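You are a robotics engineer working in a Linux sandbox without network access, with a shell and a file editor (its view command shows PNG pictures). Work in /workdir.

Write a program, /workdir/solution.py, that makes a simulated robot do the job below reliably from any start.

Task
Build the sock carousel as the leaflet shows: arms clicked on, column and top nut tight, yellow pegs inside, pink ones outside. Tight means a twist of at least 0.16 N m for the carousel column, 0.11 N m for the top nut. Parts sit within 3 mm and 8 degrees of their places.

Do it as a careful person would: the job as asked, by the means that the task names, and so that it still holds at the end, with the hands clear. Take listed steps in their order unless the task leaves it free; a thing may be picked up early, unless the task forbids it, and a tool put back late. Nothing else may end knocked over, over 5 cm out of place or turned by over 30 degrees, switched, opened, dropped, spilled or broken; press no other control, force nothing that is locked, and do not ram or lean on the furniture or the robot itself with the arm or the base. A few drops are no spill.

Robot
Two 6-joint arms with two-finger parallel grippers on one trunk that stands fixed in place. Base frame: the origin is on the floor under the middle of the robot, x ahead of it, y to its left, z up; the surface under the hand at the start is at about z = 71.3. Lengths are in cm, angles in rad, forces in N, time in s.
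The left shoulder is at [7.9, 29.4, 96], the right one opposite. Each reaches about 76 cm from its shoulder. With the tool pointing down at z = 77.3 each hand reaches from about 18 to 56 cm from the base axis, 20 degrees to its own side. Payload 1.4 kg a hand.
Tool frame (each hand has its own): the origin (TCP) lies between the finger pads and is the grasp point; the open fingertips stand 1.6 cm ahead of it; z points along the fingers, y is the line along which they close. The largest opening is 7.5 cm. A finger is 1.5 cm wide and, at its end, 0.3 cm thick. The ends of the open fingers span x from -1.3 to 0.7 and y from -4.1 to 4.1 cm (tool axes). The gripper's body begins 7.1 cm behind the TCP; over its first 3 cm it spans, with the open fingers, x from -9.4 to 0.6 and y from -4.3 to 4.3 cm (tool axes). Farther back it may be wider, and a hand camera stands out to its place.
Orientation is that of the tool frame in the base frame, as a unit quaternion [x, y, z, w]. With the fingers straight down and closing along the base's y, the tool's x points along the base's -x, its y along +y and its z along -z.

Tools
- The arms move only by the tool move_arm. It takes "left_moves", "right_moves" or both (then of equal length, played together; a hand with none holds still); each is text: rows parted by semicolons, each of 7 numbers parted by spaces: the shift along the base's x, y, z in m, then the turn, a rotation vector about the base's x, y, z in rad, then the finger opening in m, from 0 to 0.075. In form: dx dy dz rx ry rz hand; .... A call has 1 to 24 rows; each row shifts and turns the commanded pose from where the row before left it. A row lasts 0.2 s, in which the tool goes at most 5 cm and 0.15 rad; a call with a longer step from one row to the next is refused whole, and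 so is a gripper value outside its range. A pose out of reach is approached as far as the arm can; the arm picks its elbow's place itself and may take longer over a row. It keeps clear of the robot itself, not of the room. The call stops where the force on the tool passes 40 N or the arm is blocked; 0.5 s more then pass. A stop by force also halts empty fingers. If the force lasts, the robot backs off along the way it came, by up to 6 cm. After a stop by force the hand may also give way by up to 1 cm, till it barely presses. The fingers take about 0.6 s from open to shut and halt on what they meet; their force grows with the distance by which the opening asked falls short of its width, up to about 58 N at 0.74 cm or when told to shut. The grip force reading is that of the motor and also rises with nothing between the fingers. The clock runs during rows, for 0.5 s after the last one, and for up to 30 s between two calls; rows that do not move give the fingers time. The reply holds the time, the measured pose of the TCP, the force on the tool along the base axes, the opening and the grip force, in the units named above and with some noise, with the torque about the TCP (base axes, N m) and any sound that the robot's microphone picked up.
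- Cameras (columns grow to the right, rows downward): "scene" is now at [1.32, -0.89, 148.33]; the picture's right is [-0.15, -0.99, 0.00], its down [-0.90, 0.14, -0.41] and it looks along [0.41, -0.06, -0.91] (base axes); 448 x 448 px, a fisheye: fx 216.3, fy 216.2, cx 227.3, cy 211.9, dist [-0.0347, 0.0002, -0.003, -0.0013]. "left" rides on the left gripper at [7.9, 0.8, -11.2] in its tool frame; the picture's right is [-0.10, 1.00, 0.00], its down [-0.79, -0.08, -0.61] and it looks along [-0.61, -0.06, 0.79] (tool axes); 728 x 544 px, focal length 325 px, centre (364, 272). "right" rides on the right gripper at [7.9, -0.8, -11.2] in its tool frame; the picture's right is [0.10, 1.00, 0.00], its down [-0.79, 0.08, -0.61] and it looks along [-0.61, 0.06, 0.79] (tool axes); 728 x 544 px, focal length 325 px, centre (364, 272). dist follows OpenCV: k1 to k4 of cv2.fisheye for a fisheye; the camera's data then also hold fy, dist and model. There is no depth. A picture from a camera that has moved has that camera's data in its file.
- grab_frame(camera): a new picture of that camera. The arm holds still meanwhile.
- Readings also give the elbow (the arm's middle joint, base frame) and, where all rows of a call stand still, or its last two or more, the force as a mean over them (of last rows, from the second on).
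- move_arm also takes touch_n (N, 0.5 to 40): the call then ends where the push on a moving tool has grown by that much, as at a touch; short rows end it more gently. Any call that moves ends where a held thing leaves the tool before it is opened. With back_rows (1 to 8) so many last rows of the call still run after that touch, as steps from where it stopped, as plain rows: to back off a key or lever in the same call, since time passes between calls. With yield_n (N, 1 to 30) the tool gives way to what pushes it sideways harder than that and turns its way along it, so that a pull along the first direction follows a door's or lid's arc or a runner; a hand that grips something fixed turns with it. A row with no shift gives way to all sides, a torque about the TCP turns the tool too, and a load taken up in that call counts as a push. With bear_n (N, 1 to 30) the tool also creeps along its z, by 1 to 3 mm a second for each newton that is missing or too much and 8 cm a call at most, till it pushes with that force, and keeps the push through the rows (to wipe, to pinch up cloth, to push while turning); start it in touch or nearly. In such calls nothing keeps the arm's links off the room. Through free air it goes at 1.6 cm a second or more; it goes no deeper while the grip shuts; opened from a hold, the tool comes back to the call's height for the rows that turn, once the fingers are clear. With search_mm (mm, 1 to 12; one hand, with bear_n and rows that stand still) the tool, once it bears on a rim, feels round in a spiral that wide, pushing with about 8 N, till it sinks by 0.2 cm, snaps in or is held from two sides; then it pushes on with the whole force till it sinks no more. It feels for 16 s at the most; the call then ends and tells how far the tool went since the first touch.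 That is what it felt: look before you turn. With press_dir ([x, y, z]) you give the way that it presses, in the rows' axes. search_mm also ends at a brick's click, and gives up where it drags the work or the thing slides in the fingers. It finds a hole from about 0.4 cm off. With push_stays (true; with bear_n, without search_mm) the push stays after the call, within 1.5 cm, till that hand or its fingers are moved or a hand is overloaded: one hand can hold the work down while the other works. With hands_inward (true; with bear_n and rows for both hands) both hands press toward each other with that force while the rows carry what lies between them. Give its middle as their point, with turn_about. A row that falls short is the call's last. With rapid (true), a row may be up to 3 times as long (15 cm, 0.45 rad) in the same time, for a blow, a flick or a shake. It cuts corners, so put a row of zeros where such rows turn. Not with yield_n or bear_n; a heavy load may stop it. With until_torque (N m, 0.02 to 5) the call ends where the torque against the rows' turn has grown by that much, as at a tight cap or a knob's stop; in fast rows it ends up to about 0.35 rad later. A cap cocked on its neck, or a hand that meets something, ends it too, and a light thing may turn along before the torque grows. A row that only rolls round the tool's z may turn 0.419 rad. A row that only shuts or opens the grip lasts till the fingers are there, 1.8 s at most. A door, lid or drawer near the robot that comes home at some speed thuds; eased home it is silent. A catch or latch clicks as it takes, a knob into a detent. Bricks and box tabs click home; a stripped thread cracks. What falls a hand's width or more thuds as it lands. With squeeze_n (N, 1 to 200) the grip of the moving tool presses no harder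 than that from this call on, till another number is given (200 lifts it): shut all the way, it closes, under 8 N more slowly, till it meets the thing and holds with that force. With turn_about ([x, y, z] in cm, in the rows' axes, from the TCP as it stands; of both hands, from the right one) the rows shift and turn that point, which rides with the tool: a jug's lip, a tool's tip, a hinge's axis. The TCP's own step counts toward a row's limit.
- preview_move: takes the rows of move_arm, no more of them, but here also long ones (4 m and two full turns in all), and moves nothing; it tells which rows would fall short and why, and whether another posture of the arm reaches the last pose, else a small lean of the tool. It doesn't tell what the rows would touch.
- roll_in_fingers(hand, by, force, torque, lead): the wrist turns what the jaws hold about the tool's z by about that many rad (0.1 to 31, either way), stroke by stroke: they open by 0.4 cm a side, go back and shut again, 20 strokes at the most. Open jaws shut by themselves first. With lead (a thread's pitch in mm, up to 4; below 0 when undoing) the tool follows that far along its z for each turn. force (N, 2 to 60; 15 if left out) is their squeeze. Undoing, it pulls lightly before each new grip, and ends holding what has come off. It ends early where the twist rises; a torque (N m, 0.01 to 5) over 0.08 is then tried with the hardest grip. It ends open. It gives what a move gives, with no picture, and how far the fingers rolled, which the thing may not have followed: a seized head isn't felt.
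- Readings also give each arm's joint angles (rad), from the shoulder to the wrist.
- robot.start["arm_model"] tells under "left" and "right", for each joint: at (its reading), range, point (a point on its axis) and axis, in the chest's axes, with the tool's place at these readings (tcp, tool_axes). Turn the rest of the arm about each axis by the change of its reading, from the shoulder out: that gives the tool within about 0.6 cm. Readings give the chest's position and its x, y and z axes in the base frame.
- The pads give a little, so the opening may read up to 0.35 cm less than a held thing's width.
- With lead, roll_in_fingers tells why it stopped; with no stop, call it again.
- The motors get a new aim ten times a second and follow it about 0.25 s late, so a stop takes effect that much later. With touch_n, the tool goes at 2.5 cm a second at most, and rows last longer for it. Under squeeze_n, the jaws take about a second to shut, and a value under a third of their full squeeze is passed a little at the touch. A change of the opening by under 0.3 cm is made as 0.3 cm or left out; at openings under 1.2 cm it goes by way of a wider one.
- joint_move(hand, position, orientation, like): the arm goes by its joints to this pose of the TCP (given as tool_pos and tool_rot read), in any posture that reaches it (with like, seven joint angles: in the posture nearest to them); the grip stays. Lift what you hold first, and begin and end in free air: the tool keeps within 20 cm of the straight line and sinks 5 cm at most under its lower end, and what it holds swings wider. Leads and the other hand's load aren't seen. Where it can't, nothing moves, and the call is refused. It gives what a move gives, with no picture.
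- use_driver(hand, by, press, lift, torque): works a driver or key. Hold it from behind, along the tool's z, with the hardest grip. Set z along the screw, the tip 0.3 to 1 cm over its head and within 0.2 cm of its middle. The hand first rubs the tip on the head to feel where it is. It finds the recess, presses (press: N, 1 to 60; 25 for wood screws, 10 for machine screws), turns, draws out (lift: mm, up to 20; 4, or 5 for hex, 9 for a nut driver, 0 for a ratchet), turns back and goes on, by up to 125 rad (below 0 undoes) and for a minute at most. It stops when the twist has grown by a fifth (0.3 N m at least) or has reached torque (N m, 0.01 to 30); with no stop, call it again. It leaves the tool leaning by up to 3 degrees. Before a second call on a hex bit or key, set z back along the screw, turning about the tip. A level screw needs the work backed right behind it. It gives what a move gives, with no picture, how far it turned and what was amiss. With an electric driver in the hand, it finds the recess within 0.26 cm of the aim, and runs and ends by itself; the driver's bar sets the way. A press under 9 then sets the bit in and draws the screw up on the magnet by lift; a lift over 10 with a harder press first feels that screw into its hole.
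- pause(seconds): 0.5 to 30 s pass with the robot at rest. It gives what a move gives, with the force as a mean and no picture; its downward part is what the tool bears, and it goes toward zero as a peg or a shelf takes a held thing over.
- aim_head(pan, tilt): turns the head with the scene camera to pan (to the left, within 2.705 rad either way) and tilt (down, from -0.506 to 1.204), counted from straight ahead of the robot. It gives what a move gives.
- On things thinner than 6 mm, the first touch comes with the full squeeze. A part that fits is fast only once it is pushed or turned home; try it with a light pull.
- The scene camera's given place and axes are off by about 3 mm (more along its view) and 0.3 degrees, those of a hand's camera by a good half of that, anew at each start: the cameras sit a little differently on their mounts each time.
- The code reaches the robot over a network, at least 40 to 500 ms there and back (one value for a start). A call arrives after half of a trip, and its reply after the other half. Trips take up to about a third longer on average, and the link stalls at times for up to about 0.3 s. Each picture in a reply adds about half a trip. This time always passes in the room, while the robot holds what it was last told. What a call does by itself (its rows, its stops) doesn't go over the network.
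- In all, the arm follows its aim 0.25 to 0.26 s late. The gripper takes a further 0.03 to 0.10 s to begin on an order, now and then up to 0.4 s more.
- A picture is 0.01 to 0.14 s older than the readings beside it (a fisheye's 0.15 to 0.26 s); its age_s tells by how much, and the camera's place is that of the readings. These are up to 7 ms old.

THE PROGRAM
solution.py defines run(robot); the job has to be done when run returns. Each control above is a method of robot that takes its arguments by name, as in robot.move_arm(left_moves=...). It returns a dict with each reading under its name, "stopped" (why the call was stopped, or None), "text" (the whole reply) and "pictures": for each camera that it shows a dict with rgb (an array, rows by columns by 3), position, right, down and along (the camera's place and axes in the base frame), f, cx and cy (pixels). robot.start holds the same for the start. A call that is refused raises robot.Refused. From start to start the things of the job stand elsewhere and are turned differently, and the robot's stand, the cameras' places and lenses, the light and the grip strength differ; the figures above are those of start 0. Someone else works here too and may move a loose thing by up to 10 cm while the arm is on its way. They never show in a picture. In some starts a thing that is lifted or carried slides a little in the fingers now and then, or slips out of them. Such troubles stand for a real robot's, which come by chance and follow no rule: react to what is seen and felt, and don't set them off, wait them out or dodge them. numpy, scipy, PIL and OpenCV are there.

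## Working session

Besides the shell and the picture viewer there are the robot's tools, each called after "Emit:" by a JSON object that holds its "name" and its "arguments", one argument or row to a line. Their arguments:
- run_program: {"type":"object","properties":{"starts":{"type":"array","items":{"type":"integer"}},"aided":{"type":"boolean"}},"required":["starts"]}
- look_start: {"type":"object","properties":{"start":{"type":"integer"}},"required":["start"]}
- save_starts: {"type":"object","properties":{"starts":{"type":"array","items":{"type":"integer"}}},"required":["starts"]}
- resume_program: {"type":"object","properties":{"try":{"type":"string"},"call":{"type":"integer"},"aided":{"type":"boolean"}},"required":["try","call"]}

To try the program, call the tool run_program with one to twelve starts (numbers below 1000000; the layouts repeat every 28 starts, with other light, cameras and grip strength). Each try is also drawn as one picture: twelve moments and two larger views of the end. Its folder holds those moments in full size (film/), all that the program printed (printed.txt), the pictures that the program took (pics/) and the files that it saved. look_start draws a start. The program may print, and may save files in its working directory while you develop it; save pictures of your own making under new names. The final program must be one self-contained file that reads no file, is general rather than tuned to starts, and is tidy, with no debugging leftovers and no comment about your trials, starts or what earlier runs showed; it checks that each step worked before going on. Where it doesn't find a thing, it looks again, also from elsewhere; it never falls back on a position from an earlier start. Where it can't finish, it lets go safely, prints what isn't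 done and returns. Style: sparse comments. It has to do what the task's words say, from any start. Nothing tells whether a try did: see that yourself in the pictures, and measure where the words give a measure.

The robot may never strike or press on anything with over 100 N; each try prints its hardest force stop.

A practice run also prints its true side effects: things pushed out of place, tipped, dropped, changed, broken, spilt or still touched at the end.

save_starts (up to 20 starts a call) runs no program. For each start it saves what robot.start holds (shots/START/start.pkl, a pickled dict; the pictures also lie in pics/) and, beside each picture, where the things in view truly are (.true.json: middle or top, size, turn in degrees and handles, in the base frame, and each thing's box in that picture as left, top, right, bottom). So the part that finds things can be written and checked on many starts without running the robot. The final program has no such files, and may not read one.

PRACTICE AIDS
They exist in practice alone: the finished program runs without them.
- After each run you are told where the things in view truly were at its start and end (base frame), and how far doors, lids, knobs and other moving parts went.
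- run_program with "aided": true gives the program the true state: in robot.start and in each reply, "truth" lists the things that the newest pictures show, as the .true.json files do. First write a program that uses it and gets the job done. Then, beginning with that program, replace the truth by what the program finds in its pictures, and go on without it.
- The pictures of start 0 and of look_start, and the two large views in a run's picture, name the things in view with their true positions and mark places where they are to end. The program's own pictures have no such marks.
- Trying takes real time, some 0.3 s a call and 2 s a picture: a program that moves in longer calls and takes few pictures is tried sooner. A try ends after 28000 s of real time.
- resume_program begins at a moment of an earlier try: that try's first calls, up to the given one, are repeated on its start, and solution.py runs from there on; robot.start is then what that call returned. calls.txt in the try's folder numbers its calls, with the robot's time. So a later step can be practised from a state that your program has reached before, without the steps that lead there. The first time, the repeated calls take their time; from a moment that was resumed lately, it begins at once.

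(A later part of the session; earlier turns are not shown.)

```bash
cd /workdir && cat dev/src/c_vision.py
```

```text
# ---------------------------------------------------------------- pictures

def finger_shape(side):
    def level(back, front, thickness, z):
        return oblong((front - back) / 2, thickness / 2, z, (front + back) / 2, side * thickness / 2)
    return (Shape().solid(level(-2.2, 0.6, 0.6, 0), level(-0.7, 0.45, 0.3, 1.6))
            .solid(level(-4.0, 0.65, 1.3, -2), level(-2.2, 0.6, 0.6, 0))
            .solid(level(-6.3, 0.7, 2.6, -4), level(-4.0, 0.65, 1.3, -2))
            .solid(level(-10, 0.7, 2.6, -8), level(-10, 0.7, 2.6, -5.3), level(-6.3, 0.7, 2.6, -4)))


FINGERS = {side: finger_shape(side) for side in (-1, 1)}
PALM = Shape().solid(oblong(5.5, 5, -12, -4.8), oblong(5.5, 5, -5.7, -4.8))


def camera_pose(shot):
    frame = pose(shot['position'])
    u, _, v = np.linalg.svd(np.array([shot['right'], shot['down'], shot['along']]).T)
    frame[:3, :3] = u @ v
    return frame


def grow(mask, pixels):
    size = 2 * abs(int(pixels)) + 1
    kernel = cv2.getStructuringElement(cv2.MORPH_ELLIPSE, (size, size))
    return (cv2.dilate if pixels > 0 else cv2.erode)(mask.astype(np.uint8), kernel) > 0


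class Picture:
    """A pinhole picture with its colour masks. free tells where nothing known is in the way."""

    def __init__(self, rgb, camera, focal, centre, grey):
        self.rgb, self.camera, self.focal, self.centre = rgb.astype(np.float32), camera, focal, np.array(centre)
        self.size = np.array(rgb.shape[1::-1])
        smooth = cv2.GaussianBlur(self.rgb, (0, 0), 0.8) * (grey.mean() / grey) + 3
        red, blue = np.log(smooth[..., 0] / smooth[..., 1]), np.log(smooth[..., 2] / smooth[..., 1])
        light = smooth.mean(2)
        table = (red < -0.1) & (red > -0.33) & (blue > 0.03)
        self.light = np.median(light[table]) if table.mean() > 0.02 else 2 * grey.mean()
        self.masks = {'table': table, 'teal': red < -0.42, 'pink': (red > 0.17) & (blue > 0.02),
                      'yellow': (blue < -0.3) & (blue + 2.2 * red < -0.2),
                      'wood': (red > 0.12) & (blue < -0.18) & (blue + 2.2 * red > -0.2),
                      'white': (np.abs(red) < 0.085) & (np.abs(blue) < 0.09) & (light > 0.8 * self.light)}
        self.free = np.ones(table.shape, bool)
        self.view = None

    @property
    def eye(self):
        return self.camera[:3, 3]

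    def project(self, points):
        local = (points - self.eye) @ self.camera[:3, :3]
        return local[..., :2] / np.maximum(local[..., 2:], 0.5) * self.focal + self.centre

    def depth(self, points):
        return (points - self.eye) @ self.camera[:3, 2]

    def cast(self, pixel, height):
        ray = self.camera[:3, :3] @ np.r_[(pixel - self.centre) / self.focal, 1]
        return self.eye + ray * (height - self.eye[2]) / min(ray[2], -1e-3)

    def is_free(self, pixels, border=4):
        inside = ((pixels >= border) & (pixels < self.size - border)).all(-1)
        index = np.clip(pixels, 0, self.size - 1).astype(int)
        return inside & self.free[index[..., 1], index[..., 0]]

    def draw(self, shape, frame, corner=(0, 0), size=None, scale=1.0, holes=False):
        """The outline of a shape, filled, in a window of the picture."""
        mask = np.zeros(tuple(self.size if size is None else size)[::-1], np.uint8)

        def fill(points, value):
            pixels = (self.project(carry(frame, points)) - corner + 0.5) * scale - 0.5
            cv2.fillConvexPoly(mask, cv2.convexHull(np.int32(pixels.clip(-5000, 5000) * 16)), value, cv2.LINE_8, 4)
        for solid in shape.solids:
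            fill(solid, 1)
        for rim, facing in shape.holes if holes else ():
            if (self.eye - point(frame, rim[0])) @ frame[:3, :3] @ facing > 0:
                fill(rim, 0)
        return mask > 0

    def window(self, shape, frame, margin):
        pixels = self.project(carry(frame, shape.corners)).clip(-300, self.size + 300)
        corner = np.floor(pixels.min(0) - margin).astype(int)
        return corner, np.ceil(pixels.max(0) + margin).astype(int) - corner

    def cover(self, shape, frame, margin):
        self.free &= ~grow(self.draw(shape, frame), margin)

    def cover_hand(self, tool, opening):
        self.cover(PALM, tool, 8)
        for side, finger in FINGERS.items():
            self.cover(finger, tool @ pose(side * opening / 2 * Y), 5)


def crop(image, corner, size):
    return cv2.warpAffine(image.astype(np.float32), np.float32([[1, 0, -corner[0]], [0, 1, -corner[1]]]),
                          (int(size[0]), int(size[1])), flags=cv2.INTER_NEAREST)


def find_edges(picture, pixels, normals, reach):
    """Distance along each normal to the nearest strong edge, and its strength."""
    steps = np.arange(-reach - 2, reach + 2.01, 0.5)
    along = np.c_[-normals[:, 1], normals[:, 0]]
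    profile = 0
    for side in (-1, 0, 1):
        at = np.float32(pixels[:, None] + steps[:, None] * normals[:, None] + side * along[:, None])
        profile = profile + cv2.remap(picture.rgb, at[..., 0], at[..., 1], cv2.INTER_LINEAR) / 3
    rise, steps = length(profile[:, 4:] - profile[:, :-4]) * 95 / picture.light, steps[2:-2]
    peak = np.zeros_like(rise)
    peak[:, 1:-1] = (rise[:, 1:-1] >= rise[:, :-2]) & (rise[:, 1:-1] > rise[:, 2:])
    best = (rise * peak * np.exp(-0.8 * (steps / reach) ** 2)).argmax(1).clip(1, len(steps) - 2)
    rows = np.arange(len(best))
    a, b, c = (rise[rows, best + k] for k in (-1, 0, 1))
    return steps[best] + (0.25 * (a - c) / np.minimum(a - 2 * b + c, -1e-6)).clip(-0.5, 0.5), b * peak[rows, best]


def edge_rows(picture, shape, frame, reach):
    """For each visible edge point: its miss in pixels, how a nudge of the shape moves it, strength and share."""
    eye = point(inverse(frame), picture.eye)
    points, directions, share = shape.edges(eye, 4 * length(eye - shape.middle) / picture.focal)
    points, directions = carry(frame, points), directions @ frame[:3, :3].T
    keep = picture.is_free(picture.project(points)) & (picture.depth(points) > 2)
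    if keep.sum() < 6:
        return np.zeros(0), np.zeros((0, 6)), np.zeros(0), np.zeros(0)
    points, directions = points[keep], directions[keep]
    pixels = picture.project(points)
    along = unit(picture.project(points + 1e-3 * directions) - pixels)
    normals = np.c_[-along[:, 1], along[:, 0]]
    miss, strength = find_edges(picture, pixels, normals, reach)
    slope = np.c_[normals * picture.focal, -(normals * (pixels - picture.centre)).sum(1)]
    slope = slope / picture.depth(points)[:, None] @ picture.camera[:3, :3].T
    return miss, np.c_[slope, np.cross(points - frame[:3, 3], slope)], strength, share[keep]


def stiffness(spread, axes=np.eye(3)):
    return both(axes) @ np.diag(1.0 / np.square(spread)) @ both(axes).T


@dataclass
class Fit:
    """frame with the information and pull of the edges about it, and the share of edges that were met."""
    frame: np.ndarray
    information: np.ndarray
    pull: np.ndarray
    met: float
    count: float


def fit(pictures, shape, start, prior, centre=None, reaches=(5, 4, 3, 2, 2)):
    """Moves a shape from start until its edges lie on those of the pictures; prior holds it to centre."""
    frame, centre = start, start if centre is None else centre
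    for reach in reaches:
        miss, rows, strength, share = map(np.concatenate, zip(*(edge_rows(p, shape, frame, reach) for p in pictures)))
        step, rest = np.zeros(6), miss
        for _ in range(4):
            weight = share * np.minimum(strength / 25, 1) ** 2 / (1 + (3 * rest / reach) ** 2) ** 2
            information, pull = rows.T @ (rows * weight[:, None]), rows.T @ (weight * miss)
            step = np.linalg.solve(information + prior, pull + prior @ gap(centre, frame))
            rest = miss - rows @ step
        frame = nudge(frame, step)
    met = (share * (np.abs(rest) < 0.9) * np.minimum(strength / 15, 1)).sum() / (share.sum() + 1)
    return Fit(frame, information, pull - information @ step, met, share.sum())


def coverage(picture, kind, frame):
    """Shares of the outline that are in view and of the right colour, and of its border that is so too or is table."""
    if picture.depth(carry(frame, kind.shape.corners)).min() < 2:
        return 0, 0, 0, 0
    corner, size = picture.window(kind.shape, frame, 8)
    body = picture.draw(kind.shape, frame, corner, size)
    core = grow(picture.draw(kind.shape, frame, corner, size, holes=True), -1)
    border = grow(body, 5) & ~grow(body, 2)
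    free, colour, table = (crop(m, corner, size) > 0
                           for m in (picture.free, picture.masks[kind.colour], picture.masks['table']))

    def share(mask, region):
        return (mask & region).sum() / (region.sum() + 1e-3)
    return share(free, body), share(colour, core & free), share(colour, border & free), share(table, border & free)


def match_outline(picture, kind, frames, evidence, reach):
    """Slides each pose's outline over the evidence; gives the best score and shift in pixels for each."""
    middle = picture.project(point(frames[0], kind.shape.middle))
    extent = max(np.abs(picture.project(carry(frame, kind.shape.corners)) - middle).max() for frame in frames[::2])
    scale = min(1.0, 30 / extent)
    half, reach = int(extent * scale) + 5, int(reach * scale) + 2
    corner = middle + 0.5 - (half + reach) / scale
    warp = np.float32([[scale, 0, (0.5 - corner[0]) * scale - 0.5], [0, scale, (0.5 - corner[1]) * scale - 0.5]])
    patch = cv2.warpAffine(evidence, warp, (2 * (half + reach),) * 2)
    found = []
    for frame in frames:
        body = picture.draw(kind.shape, frame, corner + reach / scale, (2 * half, 2 * half), scale, holes=True)
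        border = grow(body, 3) & ~body
        template = np.float32(body / (body.sum() + 1) - border / (border.sum() + 1))
        _, score, _, best = cv2.minMaxLoc(cv2.matchTemplate(patch, template, cv2.TM_CCORR))
        found.append((score, (np.array(best) - reach) / scale))
    return found


@dataclass
class Sighting:
    kind: Kind
    frame: np.ndarray
    fit: Fit
    score: float
    seen: float


def lying_at(kind, rest, yaw, place):
    frame = kind.shape.on_table(about(Z, yaw) @ rest)
    return shifted(frame, (place - point(frame, kind.shape.middle)) * (X + Y))


def guesses(picture, kind, evidence, pixel, reach, area):
    for rest, turns, handicap in kind.rests:
        height = point(kind.shape.on_table(rest), kind.shape.middle)[2]
        place = picture.cast(pixel, height)
        if not kind.shape.radius + 1 < picture.depth(place) < 150:
            continue
        first = lying_at(kind, rest, 0, place)
        if not 0.3 < area / (picture.draw(kind.shape, first).sum() + 1) < 6:
            continue
        frames = pose(place) @ about(Z, np.array(turns)) @ pose(-place) @ first
        found = match_outline(picture, kind, frames, evidence, reach)
        order = np.argsort([-score for score, _ in found])
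        picks = list(order[:1])
        if kind in (ARM, COLUMN) and len(turns) > 1:
            picks.append((order[0] + len(turns) // 2) % len(turns))
        for k in order[:4] if kind is HUB else picks:
            if found[k][0] > 0.35:
                yield lying_at(kind, rest, turns[k], picture.cast(pixel + found[k][1], height)), handicap


def judge(picture, kind, guess, handicap, slack):
    result = fit([picture], kind.shape, guess, stiffness([1, 1, 0.03 + slack, *[0.005 + slack / 12] * 2, 0.3]))
    seen, inside, outside, table = coverage(picture, kind, result.frame)
    score = (inside - outside + result.met) / 2 - handicap - max(0, 0.25 - table) * 2 - max(0, 0.7 - seen)
    score -= 0.03 * ((result.frame[2, 3] - guess[2, 3]) / (0.1 + slack)) ** 2
    middle = point(result.frame, kind.shape.middle)
    place = picture.cast(picture.project(middle), point(guess, kind.shape.middle)[2])
    frame = about(Z, gap(result.frame, guess)[5]) @ guess
    return Sighting(kind, shifted(frame, place - point(frame, kind.shape.middle)), result, score, seen)


def detect(picture, room, slack, kinds=KINDS):
    """The parts that rest on the table in a picture whose camera is known to within slack."""
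    sightings = []
    for colour in dict.fromkeys(kind.colour for kind in kinds):
        mask = picture.masks[colour] & picture.free
        if colour == 'white':
            mask &= ~picture.draw(room.leaflet, room.frame)
        mask = grow(grow(grow(mask, 1), -2), 1)
        evidence = np.float32(mask) + 0.45 * (~picture.free | picture.masks['pink'] | picture.masks['yellow']) * ~mask
        evidence = cv2.GaussianBlur(np.float32(evidence), (0, 0), 0.7)
        for _ in range(3):
            count, labels, boxes, centres = cv2.connectedComponentsWithStats(np.uint8(mask))
            for k in range(1, count):
                area, blob = boxes[k, 4], labels == k
                if area < 50 or not room.holds(picture.cast(centres[k], TABLE + 1), -1.5 - 2 * slack):
                    continue
                options = [judge(picture, kind, guess, handicap, slack) for kind in kinds if kind.colour == colour
                           for guess, handicap in guesses(picture, kind, evidence, centres[k],
                                                          boxes[k, 2:4].max() / 2, area)]
                best = max(options, key=lambda option: option.score, default=None)
                if best and best.score > 0.5 and room.holds(best.frame[:3, 3], -0.5 - 2 * slack):
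                    sightings.append(best)
                    taken = grow(picture.draw(best.kind.shape, best.fit.frame), 3)
                    evidence[taken] = np.minimum(evidence[taken], 0.3)
                    blob &= taken
                mask &= ~blob
            mask = grow(grow(mask, -2), 2)
    return sightings


# ---------------------------------------------------------------- the room

def plan_view(shot, scale=6):
    """The fisheye's picture as a pinhole would take it that looks straight down."""
    fisheye = camera_pose(shot)
    eye = fisheye[:3, 3]
    xs, ys = np.meshgrid(np.arange(125, -5, -1 / scale), np.arange(70, -100, -1 / scale), indexing='ij')
    local = (np.dstack([xs, ys, np.full_like(xs, TABLE)]) - eye) @ fisheye[:3, :3]
    off_axis = np.arctan2(length(local[..., :2]), local[..., 2])
    bent = off_axis * (1 + sum(k * off_axis ** (2 * i + 2) for i, k in enumerate(shot['dist'])))
    at = np.float32(unit(local[..., :2]) * bent[..., None] * [shot['f'], shot['fy']]
                    + [shot['cx'] - 0.5, shot['cy'] - 0.5])
    rgb = cv2.remap(shot['rgb'], at[..., 0], at[..., 1], cv2.INTER_CUBIC)
    camera = pose(eye)
    camera[:3, :3] = np.array([-Y, -X, -Z]).T
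    colours = shot['rgb'].reshape(-1, 3).astype(float)
    grey = np.median(colours[colours.mean(1) > np.percentile(colours.mean(1), 70)], 0)
    return Picture(rgb, camera, scale * (eye[2] - TABLE), ((70 - eye[1]) * scale, (125 - eye[0]) * scale), grey)


def largest(mask):
    count, labels, boxes, _ = cv2.connectedComponentsWithStats(np.uint8(mask))
    if count < 2:
        raise Trouble('the table and the leaflet are not in view')
    return labels == 1 + boxes[1:, 4].argmax()


class Room:
    """The table and the leaflet. frame lies at the leaflet's front edge, with x toward the wall behind it."""

    def __init__(self, plan):
        def on_table(mask):
            rows, columns = np.nonzero(mask[::2, ::2])
            rays = np.c_[(2 * np.c_[columns, rows] - plan.centre) / plan.focal, np.ones(len(rows))]
            return plan.eye + rays @ plan.camera[:3, :3].T * (plan.eye[2] - TABLE)
        blue = cv2.blur(np.float32(plan.masks['table'] | plan.masks['teal']), (9, 9)) > 0.5
        top = largest(grow(grow(blue, -5), 5))
        points = on_table(top)
        middle, sides, turn = cv2.minAreaRect(np.float32(points[:, :2]))
        angle = wrap(np.radians(turn) + PI / 2 * (sides[0] > sides[1]), PI)
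        self.frame = pose([*middle, TABLE], angle * Z)
        paper = largest(grow(grow(grow(plan.masks['white'], 3) & ~top & self.inside(plan, top), -15), 12))
        sheet = carry(inverse(self.frame), on_table(paper))
        front = np.percentile(sheet[:, 0], 1) - 0.2
        edge = sheet[np.abs(sheet[:, 0] - front - 2.5) < 0.5, 1]
        self.frame = self.frame @ pose([front, (edge.min() + edge.max()) / 2, 0])
        self.half = (edge.max() - edge.min()) / 2
        local = carry(inverse(self.frame), points)
        self.low, self.high = np.percentile(local[:, :2], 0.1, 0), np.percentile(local[:, :2], 99.9, 0)
        self.leaflet = Shape().solid(oblong(10, self.half, 0, 10), oblong(0.3, self.half, 26.5, 19.6))

    @staticmethod
    def inside(plan, top):
        hull = np.zeros(top.shape, np.uint8)
        cv2.fillConvexPoly(hull, cv2.convexHull(cv2.findNonZero(np.uint8(top))), 1)
        return hull > 0

    def holds(self, points, margin):
        """Whether these places lie on the open table, at least margin from its rim and from the leaflet."""
        local = (points - self.frame[:3, 3]) @ self.frame[:3, :2]
        within = ((local > self.low + margin) & (local < self.high - margin)).all(-1)
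        return within & ((local[..., 0] < -margin) | (np.abs(local[..., 1]) > self.half + margin))


class Trouble(Exception):
    pass
```

```bash
cd /workdir && cat dev/src/d_arm.py
```

```text
# ---------------------------------------------------------------- the arms' geometry

UPPER_ARM, FOREARM, WRIST, SHOULDER_OFFSET, ELBOW_BEND = 26.4, 25.22, 7.44, 2.0, 0.2403
FLANGE = pose([4.4, 0, 16.6])
LINKS = pose([(0, 0, 0), (SHOULDER_OFFSET, 0, 0), (0, 0, UPPER_ARM), (0, 0, FOREARM), (0, 0, WRIST), (0, 0, 0)])
AXES = np.array([Z, Y, Y, Y, X, Z])
BENDS = np.array([0, 0, -ELBOW_BEND, ELBOW_BEND, 0, 0])
# mass in kg, the link that bears it and its place on that link
MASSES = [(1.3, 1, (0, 0, 13)), (0.9, 2, (0, 0, 13)), (0.4, 3, (0, 0, 4)), (0.4, 4, (0, 0, 3.5)), (0.7, 5, (1.8, 0, 9))]
# what the readings may be off by: joint zeros, shoulder's pose, camera's mount, flex per N m, play
ERROR_SPREAD = np.r_[[0.035] * 6, 0.8, 0.8, 0.8, 0.015, 0.015, 0.001, [0.17] * 3, [0.003] * 3,
                     1e-5, 0.002, 0.003, 0.008, 0.015, 1e-5, [0.002] * 6]


def chain(joints):
    """The poses of the six links and of the tool, seen from the shoulder."""
    frames = [np.eye(4)]
    for k in range(6):
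        frames.append(frames[-1] @ LINKS[k] @ about(AXES[k], joints[..., k] + BENDS[k]))
    return frames[1:] + [frames[-1] @ FLANGE]


def solve_chain(tool):
    """The joints that put the tool there; nan where it is out of reach."""
    wrist = point(tool, -FLANGE[:3, 3])
    swing = heading(wrist)
    local = spin(np.multiply.outer(-swing, Z)) @ tool[..., :3, :3]
    pitch = np.arctan2(local[..., 0, 2], local[..., 2, 2]) % (2 * PI)
    out = length(wrist[..., :2]) - SHOULDER_OFFSET - WRIST * np.sin(pitch)
    up = wrist[..., 2] - WRIST * np.cos(pitch)
    cosine = (out ** 2 + up ** 2 - UPPER_ARM ** 2 - FOREARM ** 2) / (2 * UPPER_ARM * FOREARM)
    elbow = np.arccos(np.where(np.abs(cosine) < 1, cosine, np.nan))
    lift = np.arctan2(out, up) - np.arctan2(FOREARM * np.sin(elbow), UPPER_ARM + FOREARM * np.cos(elbow))
    return np.stack([swing, lift, elbow + ELBOW_BEND, pitch - lift - elbow - ELBOW_BEND,
                     np.arcsin(-local[..., 1, 2].clip(-1, 1)), np.arctan2(local[..., 1, 0], local[..., 1, 1])], -1)


def weight_torques(joints):
    links, torques = chain(joints), np.zeros_like(joints)
    for mass, bearer, place in MASSES:
        centre = point(links[bearer], place)
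        for k in range(bearer + 1):
            moment = np.cross(centre - links[k][..., :3, 3], -0.0981 * mass * Z)
            torques[..., k] += (moment * (links[k][..., :3, :3] @ AXES[k])).sum(-1)
    return torques


def read_pose(reply, name):
    return pose(reply[name + '_tool_pos'], Rotation.from_quat(reply[name + '_tool_rot']).as_rotvec())


class Linkage:
    """One arm: where its readings put the tool, and where the tool truly is by the errors learnt so far."""

    def __init__(self, name, start):
        model = start['arm_model'][name]
        self.name, self.side = name, model['axis'][0][2]
        self.shoulder = pose(np.round(start['chest position'], 1) + [*model['point'][0][:2], 0])
        self.low, self.high = np.sort([self.from_reading(ends) for ends in np.array(model['range']).T], 0)
        self.low[2] = 0.42
        self.mount = inverse(read_pose(start, name)) @ camera_pose(start['pictures'][name])
        self.errors = np.zeros(len(ERROR_SPREAD))

    def from_reading(self, reading):
        return (np.delete(reading, 2) - [0, 0, 0, 0, PI / 2, 0]) * [self.side, 1, 1, 1, self.side, self.side]

    def to_reading(self, joints):
        return np.insert(joints * [self.side, 1, 1, 1, self.side, self.side] + [0, 0, 0, 0, PI / 2, 0], 2, 0)

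    def read_tool(self, joints):
        return self.shoulder @ chain(joints)[-1]

    def read_joints(self, tool):
        return solve_chain(inverse(self.shoulder) @ tool)

    def base(self, errors):
        return self.shoulder @ pose(errors[..., 6:9], errors[..., 9:12])

    def bias(self, joints, lag, errors):
        return errors[..., :6] + errors[..., 18:24] * weight_torques(joints) + errors[..., 24:] * np.tanh(lag / 0.003)

    def links(self, joints, lag=0.0, errors=None):
        errors = self.errors if errors is None else errors
        base = self.base(errors)
        return [base @ frame for frame in chain(joints + self.bias(joints, lag, errors))]

    def tool(self, joints, lag=0.0):
        return self.links(joints, lag)[-1]

    def lens(self, errors=None):
        errors = self.errors if errors is None else errors
        return self.mount @ pose(errors[..., 12:15], errors[..., 15:18])

    def camera(self, joints, lag=0.0, errors=None):
        return self.links(joints, lag, errors)[-1] @ self.lens(errors)

    def joints_for(self, tool, lag=0.0):
        true = solve_chain(inverse(self.base(self.errors)) @ tool)
        return true - self.bias(np.nan_to_num(true) - self.errors[:6], lag, self.errors)

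    def leeway(self, joints):
        """How far the nearest joint is from its limit."""
        return np.nan_to_num(np.minimum(joints - self.low, self.high - joints).min(-1), nan=-1)


# ---------------------------------------------------------------- the map

@dataclass(eq=False)
class Part:
    kind: Kind
    frame: np.ndarray
    merit: float = 0.0
    seen_at: int = 0
    looks: int = 0
    rest: np.ndarray = None

    @property
    def middle(self):
        return point(self.frame, self.kind.shape.middle)

    @property
    def upright(self):
        return self.frame[2, 2] > 0.97


@dataclass
class View:
    """What one picture told: (part, its pose seen from the camera, the information on that) for each part."""
    arm: Linkage
    joints: np.ndarray
    lag: np.ndarray
    camera: np.ndarray
    notes: list = field(default_factory=list)


def measurement(picture, sighting, part):
    axes, result = both(picture.camera[:3, :3]), sighting.fit
    spread = np.linalg.inv(result.information + stiffness([3, 3, 3, 0.6, 0.6, 0.6]))
    frame = part.kind.like(nudge(result.frame, spread @ result.pull), part.frame)
    floor = np.diag(np.square([0.02, 0.02, 0.004 * picture.depth(part.middle), 0.01, 0.01, 0.01]))
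    return part, inverse(picture.camera) @ frame, np.linalg.inv(axes.T @ spread @ axes + floor)


class Map:
    """The loose things on the table. Seeing them from many postures also reveals the arms' errors."""

    def __init__(self, room, arms):
        self.room, self.arms, self.parts, self.views, self.clock = room, arms, [], [], 0

    def of(self, kind):
        return [part for part in self.parts if part.kind is kind]

    def common_shift(self, sightings, slack):
        offers = [(part.middle - point(s.frame, s.kind.shape.middle), k)
                  for k, s in enumerate(sightings) for part in self.of(s.kind)]
        offers = [(shift * (X + Y), k) for shift, k in offers if length(shift) < 5 * slack]

        def support(shift):
            near = [(k, length(other - shift)) for other, k in offers]
            return sum(max(np.exp(-d * d / 2) for j, d in near if j == k) for k in {k for k, _ in near})
        return max([np.zeros(3)] + [shift for shift, _ in offers], key=lambda s: support(s) - 0.1 * length(s))

    def absorb(self, picture, sightings, slack):
        self.clock += 1
        shift = self.common_shift(sightings, slack) if slack > 0.5 else np.zeros(3)
        if slack <= 0.5:
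            self.parts = [part for part in self.parts if not self.is_gone(picture, part)]
        for sighting in sightings:
            frame, kind = shifted(sighting.frame, shift), sighting.kind
            middle = point(frame, kind.shape.middle)
            merit = sighting.score * min(1, sighting.seen + 0.1) * min(1, 25 / picture.depth(middle)) ** 0.5
            near = [part for part in self.parts if part.kind.colour == kind.colour and part.seen_at < self.clock
                    and length(part.middle - middle) < 1.5 + 0.7 * slack + 1.5 * (part.looks == 0)]
            part = min(near, key=lambda other: length(other.middle - middle), default=None)
            if part is not None and not self.agrees(part, kind, frame, slack + 0.02 * picture.depth(middle)):
                if merit < 0.9 * part.merit and (sighting.score < 0.75 or sighting.seen < 0.9):
                    continue
                self.parts.remove(part)
                part = None
            if part is None:
                part = Part(kind, frame, rest=frame)
                self.parts.append(part)
            part.merit, part.seen_at = max(part.merit, merit), self.clock
            part.looks += picture.view.arm is not None
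            if sighting.score > 0.65 and (picture.view.arm is not None or kind not in PEGS.values()):
                picture.view.notes.append(measurement(picture, sighting, part))
        if picture.view.notes:
            self.views.append(picture.view)

    @staticmethod
    def agrees(part, kind, frame, slack):
        step = gap(kind.like(frame, part.frame), part.frame)
        return (kind is part.kind and length(step[3:]) < 0.15 + 0.5 / kind.shape.radius
                and length(step[:3]) < 0.2 + 1.2 * slack + (part.looks < 2))

    @staticmethod
    def is_gone(picture, part):
        shape = part.kind.shape
        if not 2 + shape.radius < picture.depth(part.middle) < 45:
            return False
        body = picture.draw(shape, part.frame)
        shown = body & picture.free
        return (shown.sum() > max(60, 0.4 * body.sum()) and picture.masks['table'][shown].mean() > 0.6
                and picture.masks[part.kind.colour][shown].mean() < 0.3)

    def adjust(self, rounds=3):
        """Least squares over the arms' errors and the parts' poses, with each camera's own jitter folded in."""
        parts = list({note[0]: None for view in self.views for note in view.notes})
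        size = len(ERROR_SPREAD)
        slots = {arm: size * k + np.arange(size) for k, arm in enumerate(self.arms)}
        slots.update({part: size * len(self.arms) + 6 * k + np.arange(6) for k, part in enumerate(parts)})
        total = size * len(self.arms) + 6 * len(parts)
        for _ in range(rounds):
            normal, pull = np.zeros((total, total)), np.zeros(total)

            def add(index, rows, weight, miss):
                normal[np.ix_(index, index)] += rows.T @ weight @ rows
                pull[index] -= rows.T @ weight @ miss
            for arm in self.arms:
                add(slots[arm], np.eye(size), np.diag(ERROR_SPREAD ** -2.0), arm.errors)
            for part in parts:
                give = 1 if part.upright else 5
                add(slots[part], np.eye(6), stiffness([30, 30, 0.02 * give, 0.005 * give, 0.005 * give, 3]),
                    gap(part.frame, part.rest))
            for view, camera, slopes in self.cameras():
                count = len(view.notes)
                frames = np.array([note[0].frame for note in view.notes])
                miss = gap(inverse(camera) @ frames, np.array([note[1] for note in view.notes])).ravel()
                axes = both(camera[:3, :3]).T
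                by_camera = -(axes @ lever(frames[:, :3, 3] - camera[:3, 3])).reshape(-1, 6)
                jitter = stiffness([0.06] * 3 + [0.0025] * 3 if view.arm else [0.4, 0.4, 0.7] + [0.006] * 3)
                trust = np.ones(count)
                for _ in range(3):
                    weight = np.zeros((count, 6, count, 6))
                    for k, note in enumerate(view.notes):
                        weight[k, :, k] = trust[k] * note[2]
                    weight = weight.reshape(6 * count, -1)
                    gain = np.linalg.solve(jitter + by_camera.T @ weight @ by_camera, by_camera.T @ weight)
                    rest = (miss - by_camera @ gain @ miss).reshape(-1, 6)
                    trust = np.array([1 / (1 + r @ note[2] @ r / 15) for r, note in zip(rest, view.notes)])
                rows, index = np.kron(np.eye(count), axes), np.concatenate([slots[note[0]] for note in view.notes])
                if view.arm:
                    rows, index = np.c_[rows, by_camera @ slopes], np.r_[index, slots[view.arm]]
                add(index, rows, weight - weight @ by_camera @ gain, miss)
            step = np.linalg.solve(normal, pull)
            for arm in self.arms:
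                arm.errors = arm.errors + step[slots[arm]]
            for part in parts:
                part.frame = nudge(part.frame, step[slots[part]])

    def cameras(self):
        for arm in [None] + self.arms:
            views = [view for view in self.views if view.arm is arm]
            if arm is None:
                yield from ((view, view.camera, None) for view in views)
            elif views:
                trials = arm.errors + np.vstack([np.zeros(len(ERROR_SPREAD)), 1e-5 * np.eye(len(ERROR_SPREAD))])
                joints, lags = (np.array([[getattr(view, key)] for view in views]) for key in ('joints', 'lag'))
                cameras = arm.camera(joints, lags, trials)
                slopes = np.swapaxes(gap(cameras[:, 1:], cameras[:, :1]), 1, 2) / 1e-5
                yield from zip(views, cameras[:, 0], slopes)


def hand_picture(shot, arm, aim, opening):
    joints = arm.read_joints(camera_pose(shot) @ inverse(arm.mount))
    camera = arm.camera(joints, aim - joints)
    grey = shot['rgb'][470:530, 280:460].reshape(-1, 3).mean(0)
    picture = Picture(shot['rgb'], camera, shot['f'], (shot['cx'] - 0.5, shot['cy'] - 0.5), grey)
    picture.view = View(arm, joints, aim - joints, camera)
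    picture.cover_hand(camera @ inverse(arm.lens()), opening)
    return picture
```

```bash
cd /workdir && cat dev/src/e_space.py dev/src/f_hand.py dev/src/g_job.py
```

```text
# ---------------------------------------------------------------- free space

def skin(solid, sides, spacing):
    """Points over the side faces of a lofted solid."""
    levels, points = solid.reshape(-1, sides, 3), []
    for low, high in zip(levels, levels[1:]):
        for outline in np.linspace(low, high, int(np.ceil(abs(high[0, 2] - low[0, 2]) / spacing)) + 1):
            for a, b in zip(outline, np.roll(outline, -1, 0)):
                points.append(np.linspace(a, b, int(np.ceil(length(b - a) / spacing)), endpoint=False))
    points = np.vstack(points)
    return points[np.unique(np.round(points / (0.4 * spacing)), axis=0, return_index=True)[1]]


def cloud(shape, spacing):
    return np.vstack([skin(solid, (solid[:, 2] == solid[0, 2]).sum(), spacing) for solid in shape.solids])


def box_points(low, high, spacing):
    ticks = [np.linspace(a, b, int(np.ceil((b - a) / spacing)) + 1) for a, b in zip(low, high)]
    points = np.stack(np.meshgrid(*ticks), -1).reshape(-1, 3)
    return points[((points == low) | (points == high)).any(1)]


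FINGER_POINTS = {side: np.vstack([skin(solid, 4, spacing) for solid, spacing in zip(finger.solids, (0.6, 0.8, 1.1, 1.6))])
                 for side, finger in FINGERS.items()}
BODY_POINTS = np.vstack([box_points((-10.3, -5, -8.6), (0.6, 5, -5.9), 1.7),
                         carry(pose([8.6, 0, -12], -0.66 * Y), box_points((-1.25, -2.1, -1.25), (1.25, 2.1, 1.25), 1.4)),
                         np.linspace((-1, 0, -13), (7, 0, -12), 6),
                         *[ring(3.2, z, 8) - 4.4 * X for z in (-11, -14, -17)]])
MOTOR_POINTS = box_points((-10.5, -3.2, -4.5), (3.2, 3.2, 2.3), 3.5)
BALL = 4 * np.array([X, -X, Y, -Y, -Z])
MARGINS = (0.1, 0.3, 0.6, 1.0, 2.0)


def hand_points(opening, load=None):
    fingers = [points + side * opening / 2 * Y for side, points in FINGER_POINTS.items()]
    return np.vstack(fingers + [BODY_POINTS] + ([] if load is None else [load]))


class Heights:
    """The height of whatever stands on each spot, widened by each of MARGINS."""
    STEP, CORNER, SIZE = 0.2, np.array([-20.0, -95.0]), (600, 900)

    def __init__(self, ground, bodies=()):
        self.top = ground.copy()
        for shape, frame in bodies:
            for solid in shape.solids:
                points = carry(frame, solid)
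                cells = (points[:, :2] - self.CORNER) / self.STEP
                low = np.floor(cells.min(0)).astype(int).clip(0, np.array(self.SIZE) - 1)
                patch = self.top[low[0]:int(cells[:, 0].max()) + 2, low[1]:int(cells[:, 1].max()) + 2]
                mask = np.zeros(patch.shape, np.uint8)
                if mask.size:
                    cv2.fillConvexPoly(mask, cv2.convexHull(np.int32((cells - low)[:, ::-1] * 16)), 1, cv2.LINE_8, 4)
                    patch[mask > 0] = np.maximum(patch[mask > 0], points[:, 2].max())
        self.layers = np.array([cv2.dilate(self.top, cv2.getStructuringElement(
            cv2.MORPH_ELLIPSE, (2 * int(margin / self.STEP + 0.1) + 1,) * 2)) for margin in MARGINS])

    @classmethod
    def ground(cls, room, arms):
        spots = np.dstack(np.meshgrid(*map(np.arange, cls.SIZE), indexing='ij')) * cls.STEP + cls.CORNER
        local = (spots - room.frame[:2, 3]) @ room.frame[:2, :2]
        deep, across = local[..., 0], local[..., 1]
        top = np.where((deep < room.low[0] - 8) | (across > room.high[1] + 2), TABLE + 5, TABLE)
        leaning = (deep > -0.2) & (across > -room.half - 0.3)
        top[leaning] = np.maximum(top[leaning], TABLE + 0.3 + np.minimum(1.45 * deep[leaning], 30))
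        top[(deep > room.high[0] - 0.5) | (across < room.low[1] + 0.5)] = 250
        top[(spots[..., 0] < 16.3) & (np.abs(spots[..., 1]) < 43.5)] = 86.5
        for arm in arms:
            top[length(spots - arm.shoulder[:2, 3]) < 6] = 100
        top[length(spots) < 7] = 250
        return np.float32(top)

    def clearance(self, points):
        """The largest of MARGINS by which a set of points keeps clear, or 0; over the last two axes."""
        cells = np.round((points[..., :2] - self.CORNER) / self.STEP).astype(int).clip(0, np.array(self.SIZE) - 1)
        index, best = cells[..., 0] * self.SIZE[1] + cells[..., 1], np.zeros(points.shape[:-2])
        for margin, layer in zip(MARGINS, self.layers):
            top = layer.ravel()[index]
            need = np.where(top > TABLE, margin, min(margin, 0.1))
            best[(points[..., 2] > top + need).all(-1)] = margin
        return best

    def arm_clearance(self, arm, joints, points):
        links = arm.links(np.nan_to_num(joints))
        limbs = [carry(links[3], BALL)] + [point(links[2], share * FOREARM * Z)[..., None, :] + BALL for share in (0.4, 0.7)]
        every = np.concatenate([carry(links[-1], points), carry(links[4], MOTOR_POINTS)] + limbs, -2)
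        return self.clearance(every) * (arm.leeway(joints) > 0)


# ---------------------------------------------------------------- ways to hold a part

@dataclass
class Grips:
    """Tool poses in a part's frame, with the width held and the lean away from straight above."""
    frames: np.ndarray
    widths: np.ndarray
    leans: np.ndarray
    costs: np.ndarray

    def __getitem__(self, index):
        return Grips(self.frames[index], self.widths[index], self.leans[index], self.costs[index])

    def __add__(self, other):
        return Grips(*map(np.concatenate, zip(vars(self).values(), vars(other).values())))


def pinches(place, width, leans, floor=-9.0, pad=(-0.2, 0, 0.7), turn=0.0, cost=0.0):
    """Grips that put a spot of the pads on place; the fingertips stay above floor."""
    leans = np.radians(leans)
    frames = pose(place, turn * Z) @ about(Y, PI - leans) @ pose(-np.array(pad))
    frames[:, 2, 3] += np.maximum(0, floor - carry(frames, FINGERS[1].solids[0])[..., 2].min(1))
    return Grips(frames, np.full(len(leans), width), leans, cost + 0.5 * leans ** 2)


def variants(kind, frame):
    """The poses that are the same to a gripper."""
    return frame @ about(Z, yaws(1 if kind is ARM else 2 if kind in PEGS.values() else 36, 2 * PI))


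FLAT_LEANS = [-30, -15, 0, 10, 20, 30, 40, 46, 52, 57]
STEEP_LEANS = [-90, -75, -60, -50, -40, -30, -15, 0, 10, 20, 30, 40, 50, 60, 68, 75, 90]
COLUMN_GRIP = pinches((0, 0, 7.0), 2.64, [0], pad=(0, 0, 0.8))
GRIPS = {COLUMN: COLUMN_GRIP + pinches((0, 0, 5.5), 2.64, [lean for lean in STEEP_LEANS if abs(lean) > 25],
                                       pad=(-0.4, 0, 0.6)),
         HUB: pinches((0, 0, 0.5), 5.8, FLAT_LEANS, 0.2),
         NUT: pinches((0, 0, 1.0), 2.6, FLAT_LEANS, 0.5),
         ARM: (pinches((PIN_HOLE + 0.2, 0, 0.5), 1.8, FLAT_LEANS, 0.2)
               + pinches((PIN_HOLE + 0.8, 0, 0.5), 1.8, FLAT_LEANS, 0.2, turn=PI, cost=0.5)),
         **{kind: pinches((0, 0, 4.7), 1.38, STEEP_LEANS) for kind in PEGS.values()}}


@dataclass
class Move:
    """Carrying a part with one grip from source to target; final unless it is only set down for a new grip."""
    cost: float
    hand: 'Hand'
    grip: Grips
    source: np.ndarray
    target: np.ndarray
    final: bool


# ---------------------------------------------------------------- moving a hand

WIDE = 7.5


class Hand(Linkage):
    """One arm in motion. aim is what its joints were last told; joints is where they read."""

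    def __init__(self, robot, name):
        super().__init__(name, robot.start)
        self.robot, self.told = robot, WIDE
        self.note(robot.start)
        self.aim = self.joints.copy()

    def note(self, reply):
        self.reply = reply
        self.joints = self.read_joints(read_pose(reply, self.name))
        self.width = reply[self.name + '_gripper_width']
        self.force = np.array(reply[self.name + '_wrist_force'])
        return reply

    @property
    def here(self):
        return self.tool(self.joints, self.aim - self.joints)

    def look(self):
        shot = self.robot.grab_frame(camera=self.name)['pictures'][self.name]
        picture = hand_picture(shot, self, self.aim, self.width)
        self.joints = picture.view.joints
        return picture

    def send(self, path, opening=None, **options):
        """Plays one row for each set of joints in path."""
        self.told = self.told if opening is None else min(opening, WIDE)
        for first in range(0, len(path), 24):
            batch = np.vstack([self.aim, path[first:first + 24]])
            tools = self.read_tool(batch)
            rows = gap(tools[1:], tools[:-1]) * [0.01, 0.01, 0.01, 1, 1, 1]
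            text = '; '.join(' '.join('%.6f' % value for value in (*row, self.told / 100)) for row in rows)
            self.aim = batch[-1]
            if self.note(self.robot.move_arm(**{self.name + '_moves': text}, **options))['stopped']:
                self.aim = self.joints.copy()
                break
        return self.reply

    def paced(self, start, end, pace):
        fine = np.linspace(start, end, 9)
        tools = self.read_tool(fine)
        steps = gap(tools[1:], tools[:-1])
        count = 8 * max(length(steps[:, :3]).max() / pace, length(steps[:, 3:]).max() / (0.035 * pace + 0.005))
        return np.linspace(start, end, int(count) + 2)[1:]

    def swing(self, *stops, pace=4.0, **options):
        stops = [self.aim, *stops]
        return self.send(np.vstack([self.paced(a, b, pace) for a, b in zip(stops, stops[1:])]), **options)

    def line(self, step, pace):
        """Joints that take the aim straight by a step of the true tool."""
        step = np.r_[step, np.zeros(6 - len(step))]
        count = int(max(length(step[:3]) / pace, length(step[3:]) / 0.12)) + 1
        start = self.tool(self.joints)
        path = self.joints_for(nudge(start, np.outer(np.arange(count + 1) / count, step)))
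        path = path[1:] - path[0] + self.aim
        return path[np.cumprod(self.leeway(path) > -0.02) > 0]

    def slide(self, step, pace=2.0, **options):
        return self.send(self.line(step, pace), **options)

    def stay(self, rows, opening=None, **options):
        return self.send(np.tile(self.aim, (rows, 1)), opening, **options)

    def settle(self, target, within=0.15, tries=3):
        """Makes up for sag and friction until the tool is at target."""
        goal = self.joints_for(target)
        for _ in range(tries):
            miss = gap(target, self.here)
            if np.isnan(goal).any() or length(miss[:3]) + 3 * length(miss[3:]) < within:
                break
            self.swing(np.clip(self.aim + goal - self.joints, self.low, self.high), pace=2.0)
        return gap(target, self.here)


# ---------------------------------------------------------------- the job

def tool_pose(at, facing, tilt=0.0, roll=0.0):
    """Fingers down, leaning their tips by tilt toward the heading facing, and rolled about themselves."""
    return pose(at) @ about(Z, facing) @ about(Y, PI - tilt) @ about(Z, roll)


PARKED = np.array([-1.2, -0.15, 1.8, 1.49, 0, 0])


class Workplace:
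    def __init__(self, robot):
        self.robot, self.random = robot, np.random.default_rng(1)
        self.hands = [Hand(robot, name) for name in ('left', 'right')]
        self.built = []
        for hand in self.hands:
            hand.swing(np.r_[hand.aim[0], PARKED[1:]], self.parking(hand))
        robot.aim_head(pan=-0.15, tilt=0.95)
        plan = plan_view(robot.grab_frame(camera='scene')['pictures']['scene'])
        plan.view = View(None, None, None, plan.camera)
        self.room = Room(plan)
        self.ground = Heights.ground(self.room, self.hands)
        self.map = Map(self.room, self.hands)
        self.map.absorb(plan, detect(plan, self.room, 0.3), 0.3)

    @staticmethod
    def parking(hand):
        return PARKED * [hand.side, 1, 1, 1, 1, 1]

    def heights(self, without=(), extra=()):
        bodies = [(part.kind.shape, part.frame) for part in self.map.parts + self.built if part not in without]
        return Heights(self.ground, bodies + list(extra))

    def route(self, hand, goal, points, heights):
        """Stops on a free way to goal: straight if it can be, else over higher or drawn-in postures."""
        def clear(a, b):
            path = hand.paced(a, b, 1.5)
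            need = np.full(len(path), 2.0)
            need[:4], need[-4:] = min(2.0, ends.get(id(a), 2.0)), min(2.0, ends.get(id(b), 2.0))
            return (heights.arm_clearance(hand, path, points) >= np.maximum(need, MARGINS[0])).all()

        def above(joints):
            lifted = [hand.joints_for(shifted(hand.tool(joints), rise * Z)) for rise in (4, 9, 15)]
            raised = [joints - [0, bend, 0, 0, 0, 0] for bend in (0.15, 0.35)]
            drawn = [np.r_[joints[0], lift, 1.55, 1.3, 0, joints[5]] for lift in (0.1, -0.3)]
            return [joints] + [stop for stop in lifted + raised + drawn if hand.leeway(stop) > 0.02 and clear(joints, stop)]
        start = hand.aim.copy()
        ends = {id(joints): float(heights.arm_clearance(hand, joints[None], points)[0]) for joints in (start, goal)}
        if clear(start, goal):
            return [goal]
        pairs = [(a, b) for b in above(goal) for a in above(start)]
        for a, b in sorted(pairs, key=lambda ab: length(ab[0] - start) + length(ab[0] - ab[1]) + length(ab[1] - goal)):
            if clear(a, b):
                return [stop for stop in (a, b) if stop is not start and stop is not goal] + [goal]
        return None

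    def travel(self, hand, goal, load=None, opening=None):
        for other in self.hands:
            if other is not hand and np.abs(other.aim - self.parking(other)).max() > 0.1:
                self.go(other, self.parking(other))
        self.go(hand, goal, load, opening)

    def go(self, hand, goal, load=None, opening=None):
        stops = self.route(hand, goal, hand_points(max(hand.width, opening or 0), load), self.heights())
        if stops is None:
            raise Trouble('no free way for the %s arm' % hand.name)
        if hand.swing(*stops, opening=opening)['stopped']:
            raise Trouble('the %s arm was stopped: %s' % (hand.name, hand.reply['stopped']))

    def scan(self, hand):
        picture = hand.look()
        for part in self.built:
            picture.cover(part.kind.shape, part.frame, 6)
        known = sum(view.arm is hand and len(view.notes) > 1 for view in self.map.views)
        slack = 1.0 if known < 2 else 0.6 if known < 5 else 0.25
        sightings = detect(picture, self.room, slack)
        self.map.absorb(picture, sightings, slack)
        self.map.adjust()
        return picture, sightings

    def survey(self, hand, count):
        """Looks at the table from varied postures, chosen to show many parts and to tell the arm's errors apart."""
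        spots = np.array([part.middle for part in self.map.parts])
        heights, rng, size = self.heights(), self.random, 1500
        aims = spots[rng.integers(len(spots), size=size)] + rng.normal(size=(size, 3)) * [4, 4, 0]
        tools = (tool_pose(aims, heading(aims - hand.shoulder[:3, 3]), rng.uniform(-0.15, 0.95, size))
                 @ about(X, rng.normal(0, 0.25, size)) @ about(Z, rng.uniform(-1.7, 1.7, size))
                 @ pose(np.outer(rng.uniform(11, 20, size), -Z)))
        joints = hand.joints_for(tools)
        joints = joints[(hand.leeway(joints) > 0.06) & (tools[:, 2, 3] > TABLE + 10)]
        joints = joints[heights.arm_clearance(hand, joints - [0, -0.06, 0, 0, 0, 0], hand_points(WIDE)) >= 2]
        trials = hand.errors + np.vstack([np.zeros(len(ERROR_SPREAD)), np.diag(ERROR_SPREAD) * 1e-3])
        cameras = hand.camera(joints[:, None], 0.0, trials)
        slopes = gap(cameras[:, 1:], cameras[:, :1]) * 1e3 * [1, 1, 1, 25, 25, 25] / 0.15
        local = carry(inverse(cameras[:, 0]), spots)
        across, down = (local[..., k] / np.maximum(local[..., 2], 0.1) for k in (0, 1))
        shows = (np.abs(across) < 0.9) & (down > -0.7) & (down < -0.05) & (local[..., 2] < 33)
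        slopes *= (np.minimum(shows.sum(1), 4)[:, None, None] / 4) ** 2
        known, looks, chosen = np.eye(len(ERROR_SPREAD)), np.array([part.looks for part in self.map.parts], float), []
        for _ in range(count):
            gain = np.linalg.slogdet(np.eye(6) + np.swapaxes(slopes, 1, 2) @ np.linalg.inv(known) @ slopes)[1]
            best = np.argmax(gain + shows @ (1.5 / (1 + looks) ** 2))
            known, looks = known + slopes[best] @ slopes[best].T, looks + shows[best]
            chosen.append(best)
        for step in range(count):
            best = min(chosen, key=lambda k: -shows[k].sum() if step < 2 else length(joints[k] - hand.aim))
            chosen.remove(best)
            self.travel(hand, joints[best])
            self.scan(hand)

    @staticmethod
    def access(hand, frames, grips, heights, picking):
        """For each grip, the cost of the best of these part poses (inf if none can be served), and that pose."""
        tools = (frames[:, None] @ grips.frames).reshape(-1, 4, 4)
        ways = -6 * tools[:, :3, 2] if picking else np.tile(4 * Z, (len(tools), 1))
        joints = hand.joints_for(shifted(tools[:, None], ways[:, None] * np.array([[0], [0.25], [0.6], [1]])))
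        leeway = hand.leeway(joints).min(1).reshape(len(frames), -1)
        joints = joints.reshape(*leeway.shape, 4, 6)
        guess = 0.04 / np.maximum(leeway, 1e-3) + 0.1 * np.nan_to_num(joints[..., 0, 4:] ** 2).sum(-1)
        guess[leeway < 0.015] = np.inf
        costs = np.full(len(grips.widths), np.inf)
        chosen = np.zeros(len(costs), int)
        for k, width in enumerate(grips.widths):
            points = hand_points(min(width + (1.6 if picking else 0.6), WIDE))
            order = np.argsort(guess[:, k])[:np.isfinite(guess[:, k]).sum()]
            order = order[heights.clearance(carry(tools.reshape(*leeway.shape, 4, 4)[order, k], points)) > 0]
            for batch in np.array_split(order, len(order) // 6 + 1):
                if len(batch) and guess[batch[0], k] + 0.15 < costs[k]:
                    room = heights.arm_clearance(hand, joints[batch, k], points).min(1)
                    total = np.where(room > 0, guess[batch, k] + 0.3 / (room + 0.05), np.inf)
                    if total.min() < costs[k]:
                        costs[k], chosen[k] = total.min(), batch[total.argmin()]
        return costs, frames[chosen]

    def free_spots(self, heights, radius):
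        """Places on the table with room round them, those in easy reach of both arms first."""
        room = cv2.distanceTransform(np.uint8(heights.top <= TABLE), cv2.DIST_L2, 5)[::5, ::5] * heights.STEP
        spots = np.c_[np.argwhere(room > -1) * 5 * heights.STEP + heights.CORNER, np.full(room.size, TABLE)]
        reach = np.array([length((spots - hand.shoulder[:3, 3])[:, :2]) for hand in self.hands])
        score = np.minimum(room.ravel(), radius + 4) - 0.2 * np.abs(reach.min(0) - 36) - 0.1 * reach.max(0)
        score[(room.ravel() < radius + 0.5) | (reach.min(0) > 56) | ~self.room.holds(spots, radius + 1.5)] = -np.inf
        chosen = []
        while np.isfinite(score.max()) and len(chosen) < 14:
            chosen.append(spots[score.argmax()])
            score[length(spots - chosen[-1]) < 5] = -np.inf
        return chosen

    def stages(self, part, heights):
        """Poses in which the part can be set down on the way."""
        kind, here = part.kind, part.middle
        spots = self.free_spots(heights, 2.5) + [here] * bool(self.room.holds(here, 3))
        shape = cloud(kind.shape, 0.8)
        for spot in spots:
            for rest, turns, _ in kind.rests[:2]:
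                upright = rest[2, 2] > 0.9
                for yaw in yaws(1 if upright and kind in (COLUMN, HUB, NUT) else 12, 2 * PI)[:6 if upright and kind.fold == 2 else 12]:
                    frame = lying_at(kind, rest, yaw, spot)
                    points = carry(frame, shape)
                    if heights.clearance(points + 0.2 * Z) >= 1 and self.room.holds(points, 1.5).all():
                        yield frame

    def plan(self, part, goals, grips):
        """The next move that brings the part to one of the goals, held there by one of these grips."""
        kind, heights = part.kind, self.heights(without=[part])
        sources = variants(kind, part.frame)
        ends, moves = {}, []
        for hand in self.hands:
            costs, targets = self.access(hand, goals, grips, heights, False)
            usable = np.flatnonzero(np.isfinite(costs))
            ends[hand] = grips[usable], (costs + grips.costs)[usable]
            starts = self.access(hand, sources, grips[usable], heights, True)
            moves += [Move(cost + rest, hand, grips[[k]], source, targets[k], True)
                      for k, cost, source, rest in zip(usable, *starts, ends[hand][1]) if np.isfinite(cost)]
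        if not any(len(costs) for _, costs in ends.values()):
            raise Trouble('no hand can put the %s in its place' % kind.name)
        best = min(moves, key=lambda move: move.cost, default=None)
        if best and best.cost < DETOUR + 1:
            return best
        firsts = {}
        for hand in self.hands:
            costs, frames = self.access(hand, sources, GRIPS[kind], heights, True)
            order = np.argsort(costs)[:min(8, np.isfinite(costs).sum())]
            firsts[hand] = GRIPS[kind][order], costs[order], frames[order]
        stages = list(self.stages(part, heights))
        found = 0
        for index in self.random.permutation(len(stages))[:120]:
            frames = variants(kind, stages[index])
            for hand, (held, costs, froms) in firsts.items():
                if not len(costs):
                    continue
                down, targets = self.access(hand, frames, held, heights, False)
                k = np.argmin(costs + down)
                if np.isfinite(down[k]):
                    onward = min((self.access(other, frames, last, heights, True)[0] + rest).min(initial=30)
                                 for other, (last, rest) in ends.items() if len(rest))
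                    found += onward < 30
                    moves.append(Move(DETOUR + costs[k] + down[k] + onward, hand, held[[k]], froms[k], targets[k], False))
            if found >= 10:
                break
        return min(moves, key=lambda move: move.cost, default=None)


DETOUR = 2.0
```

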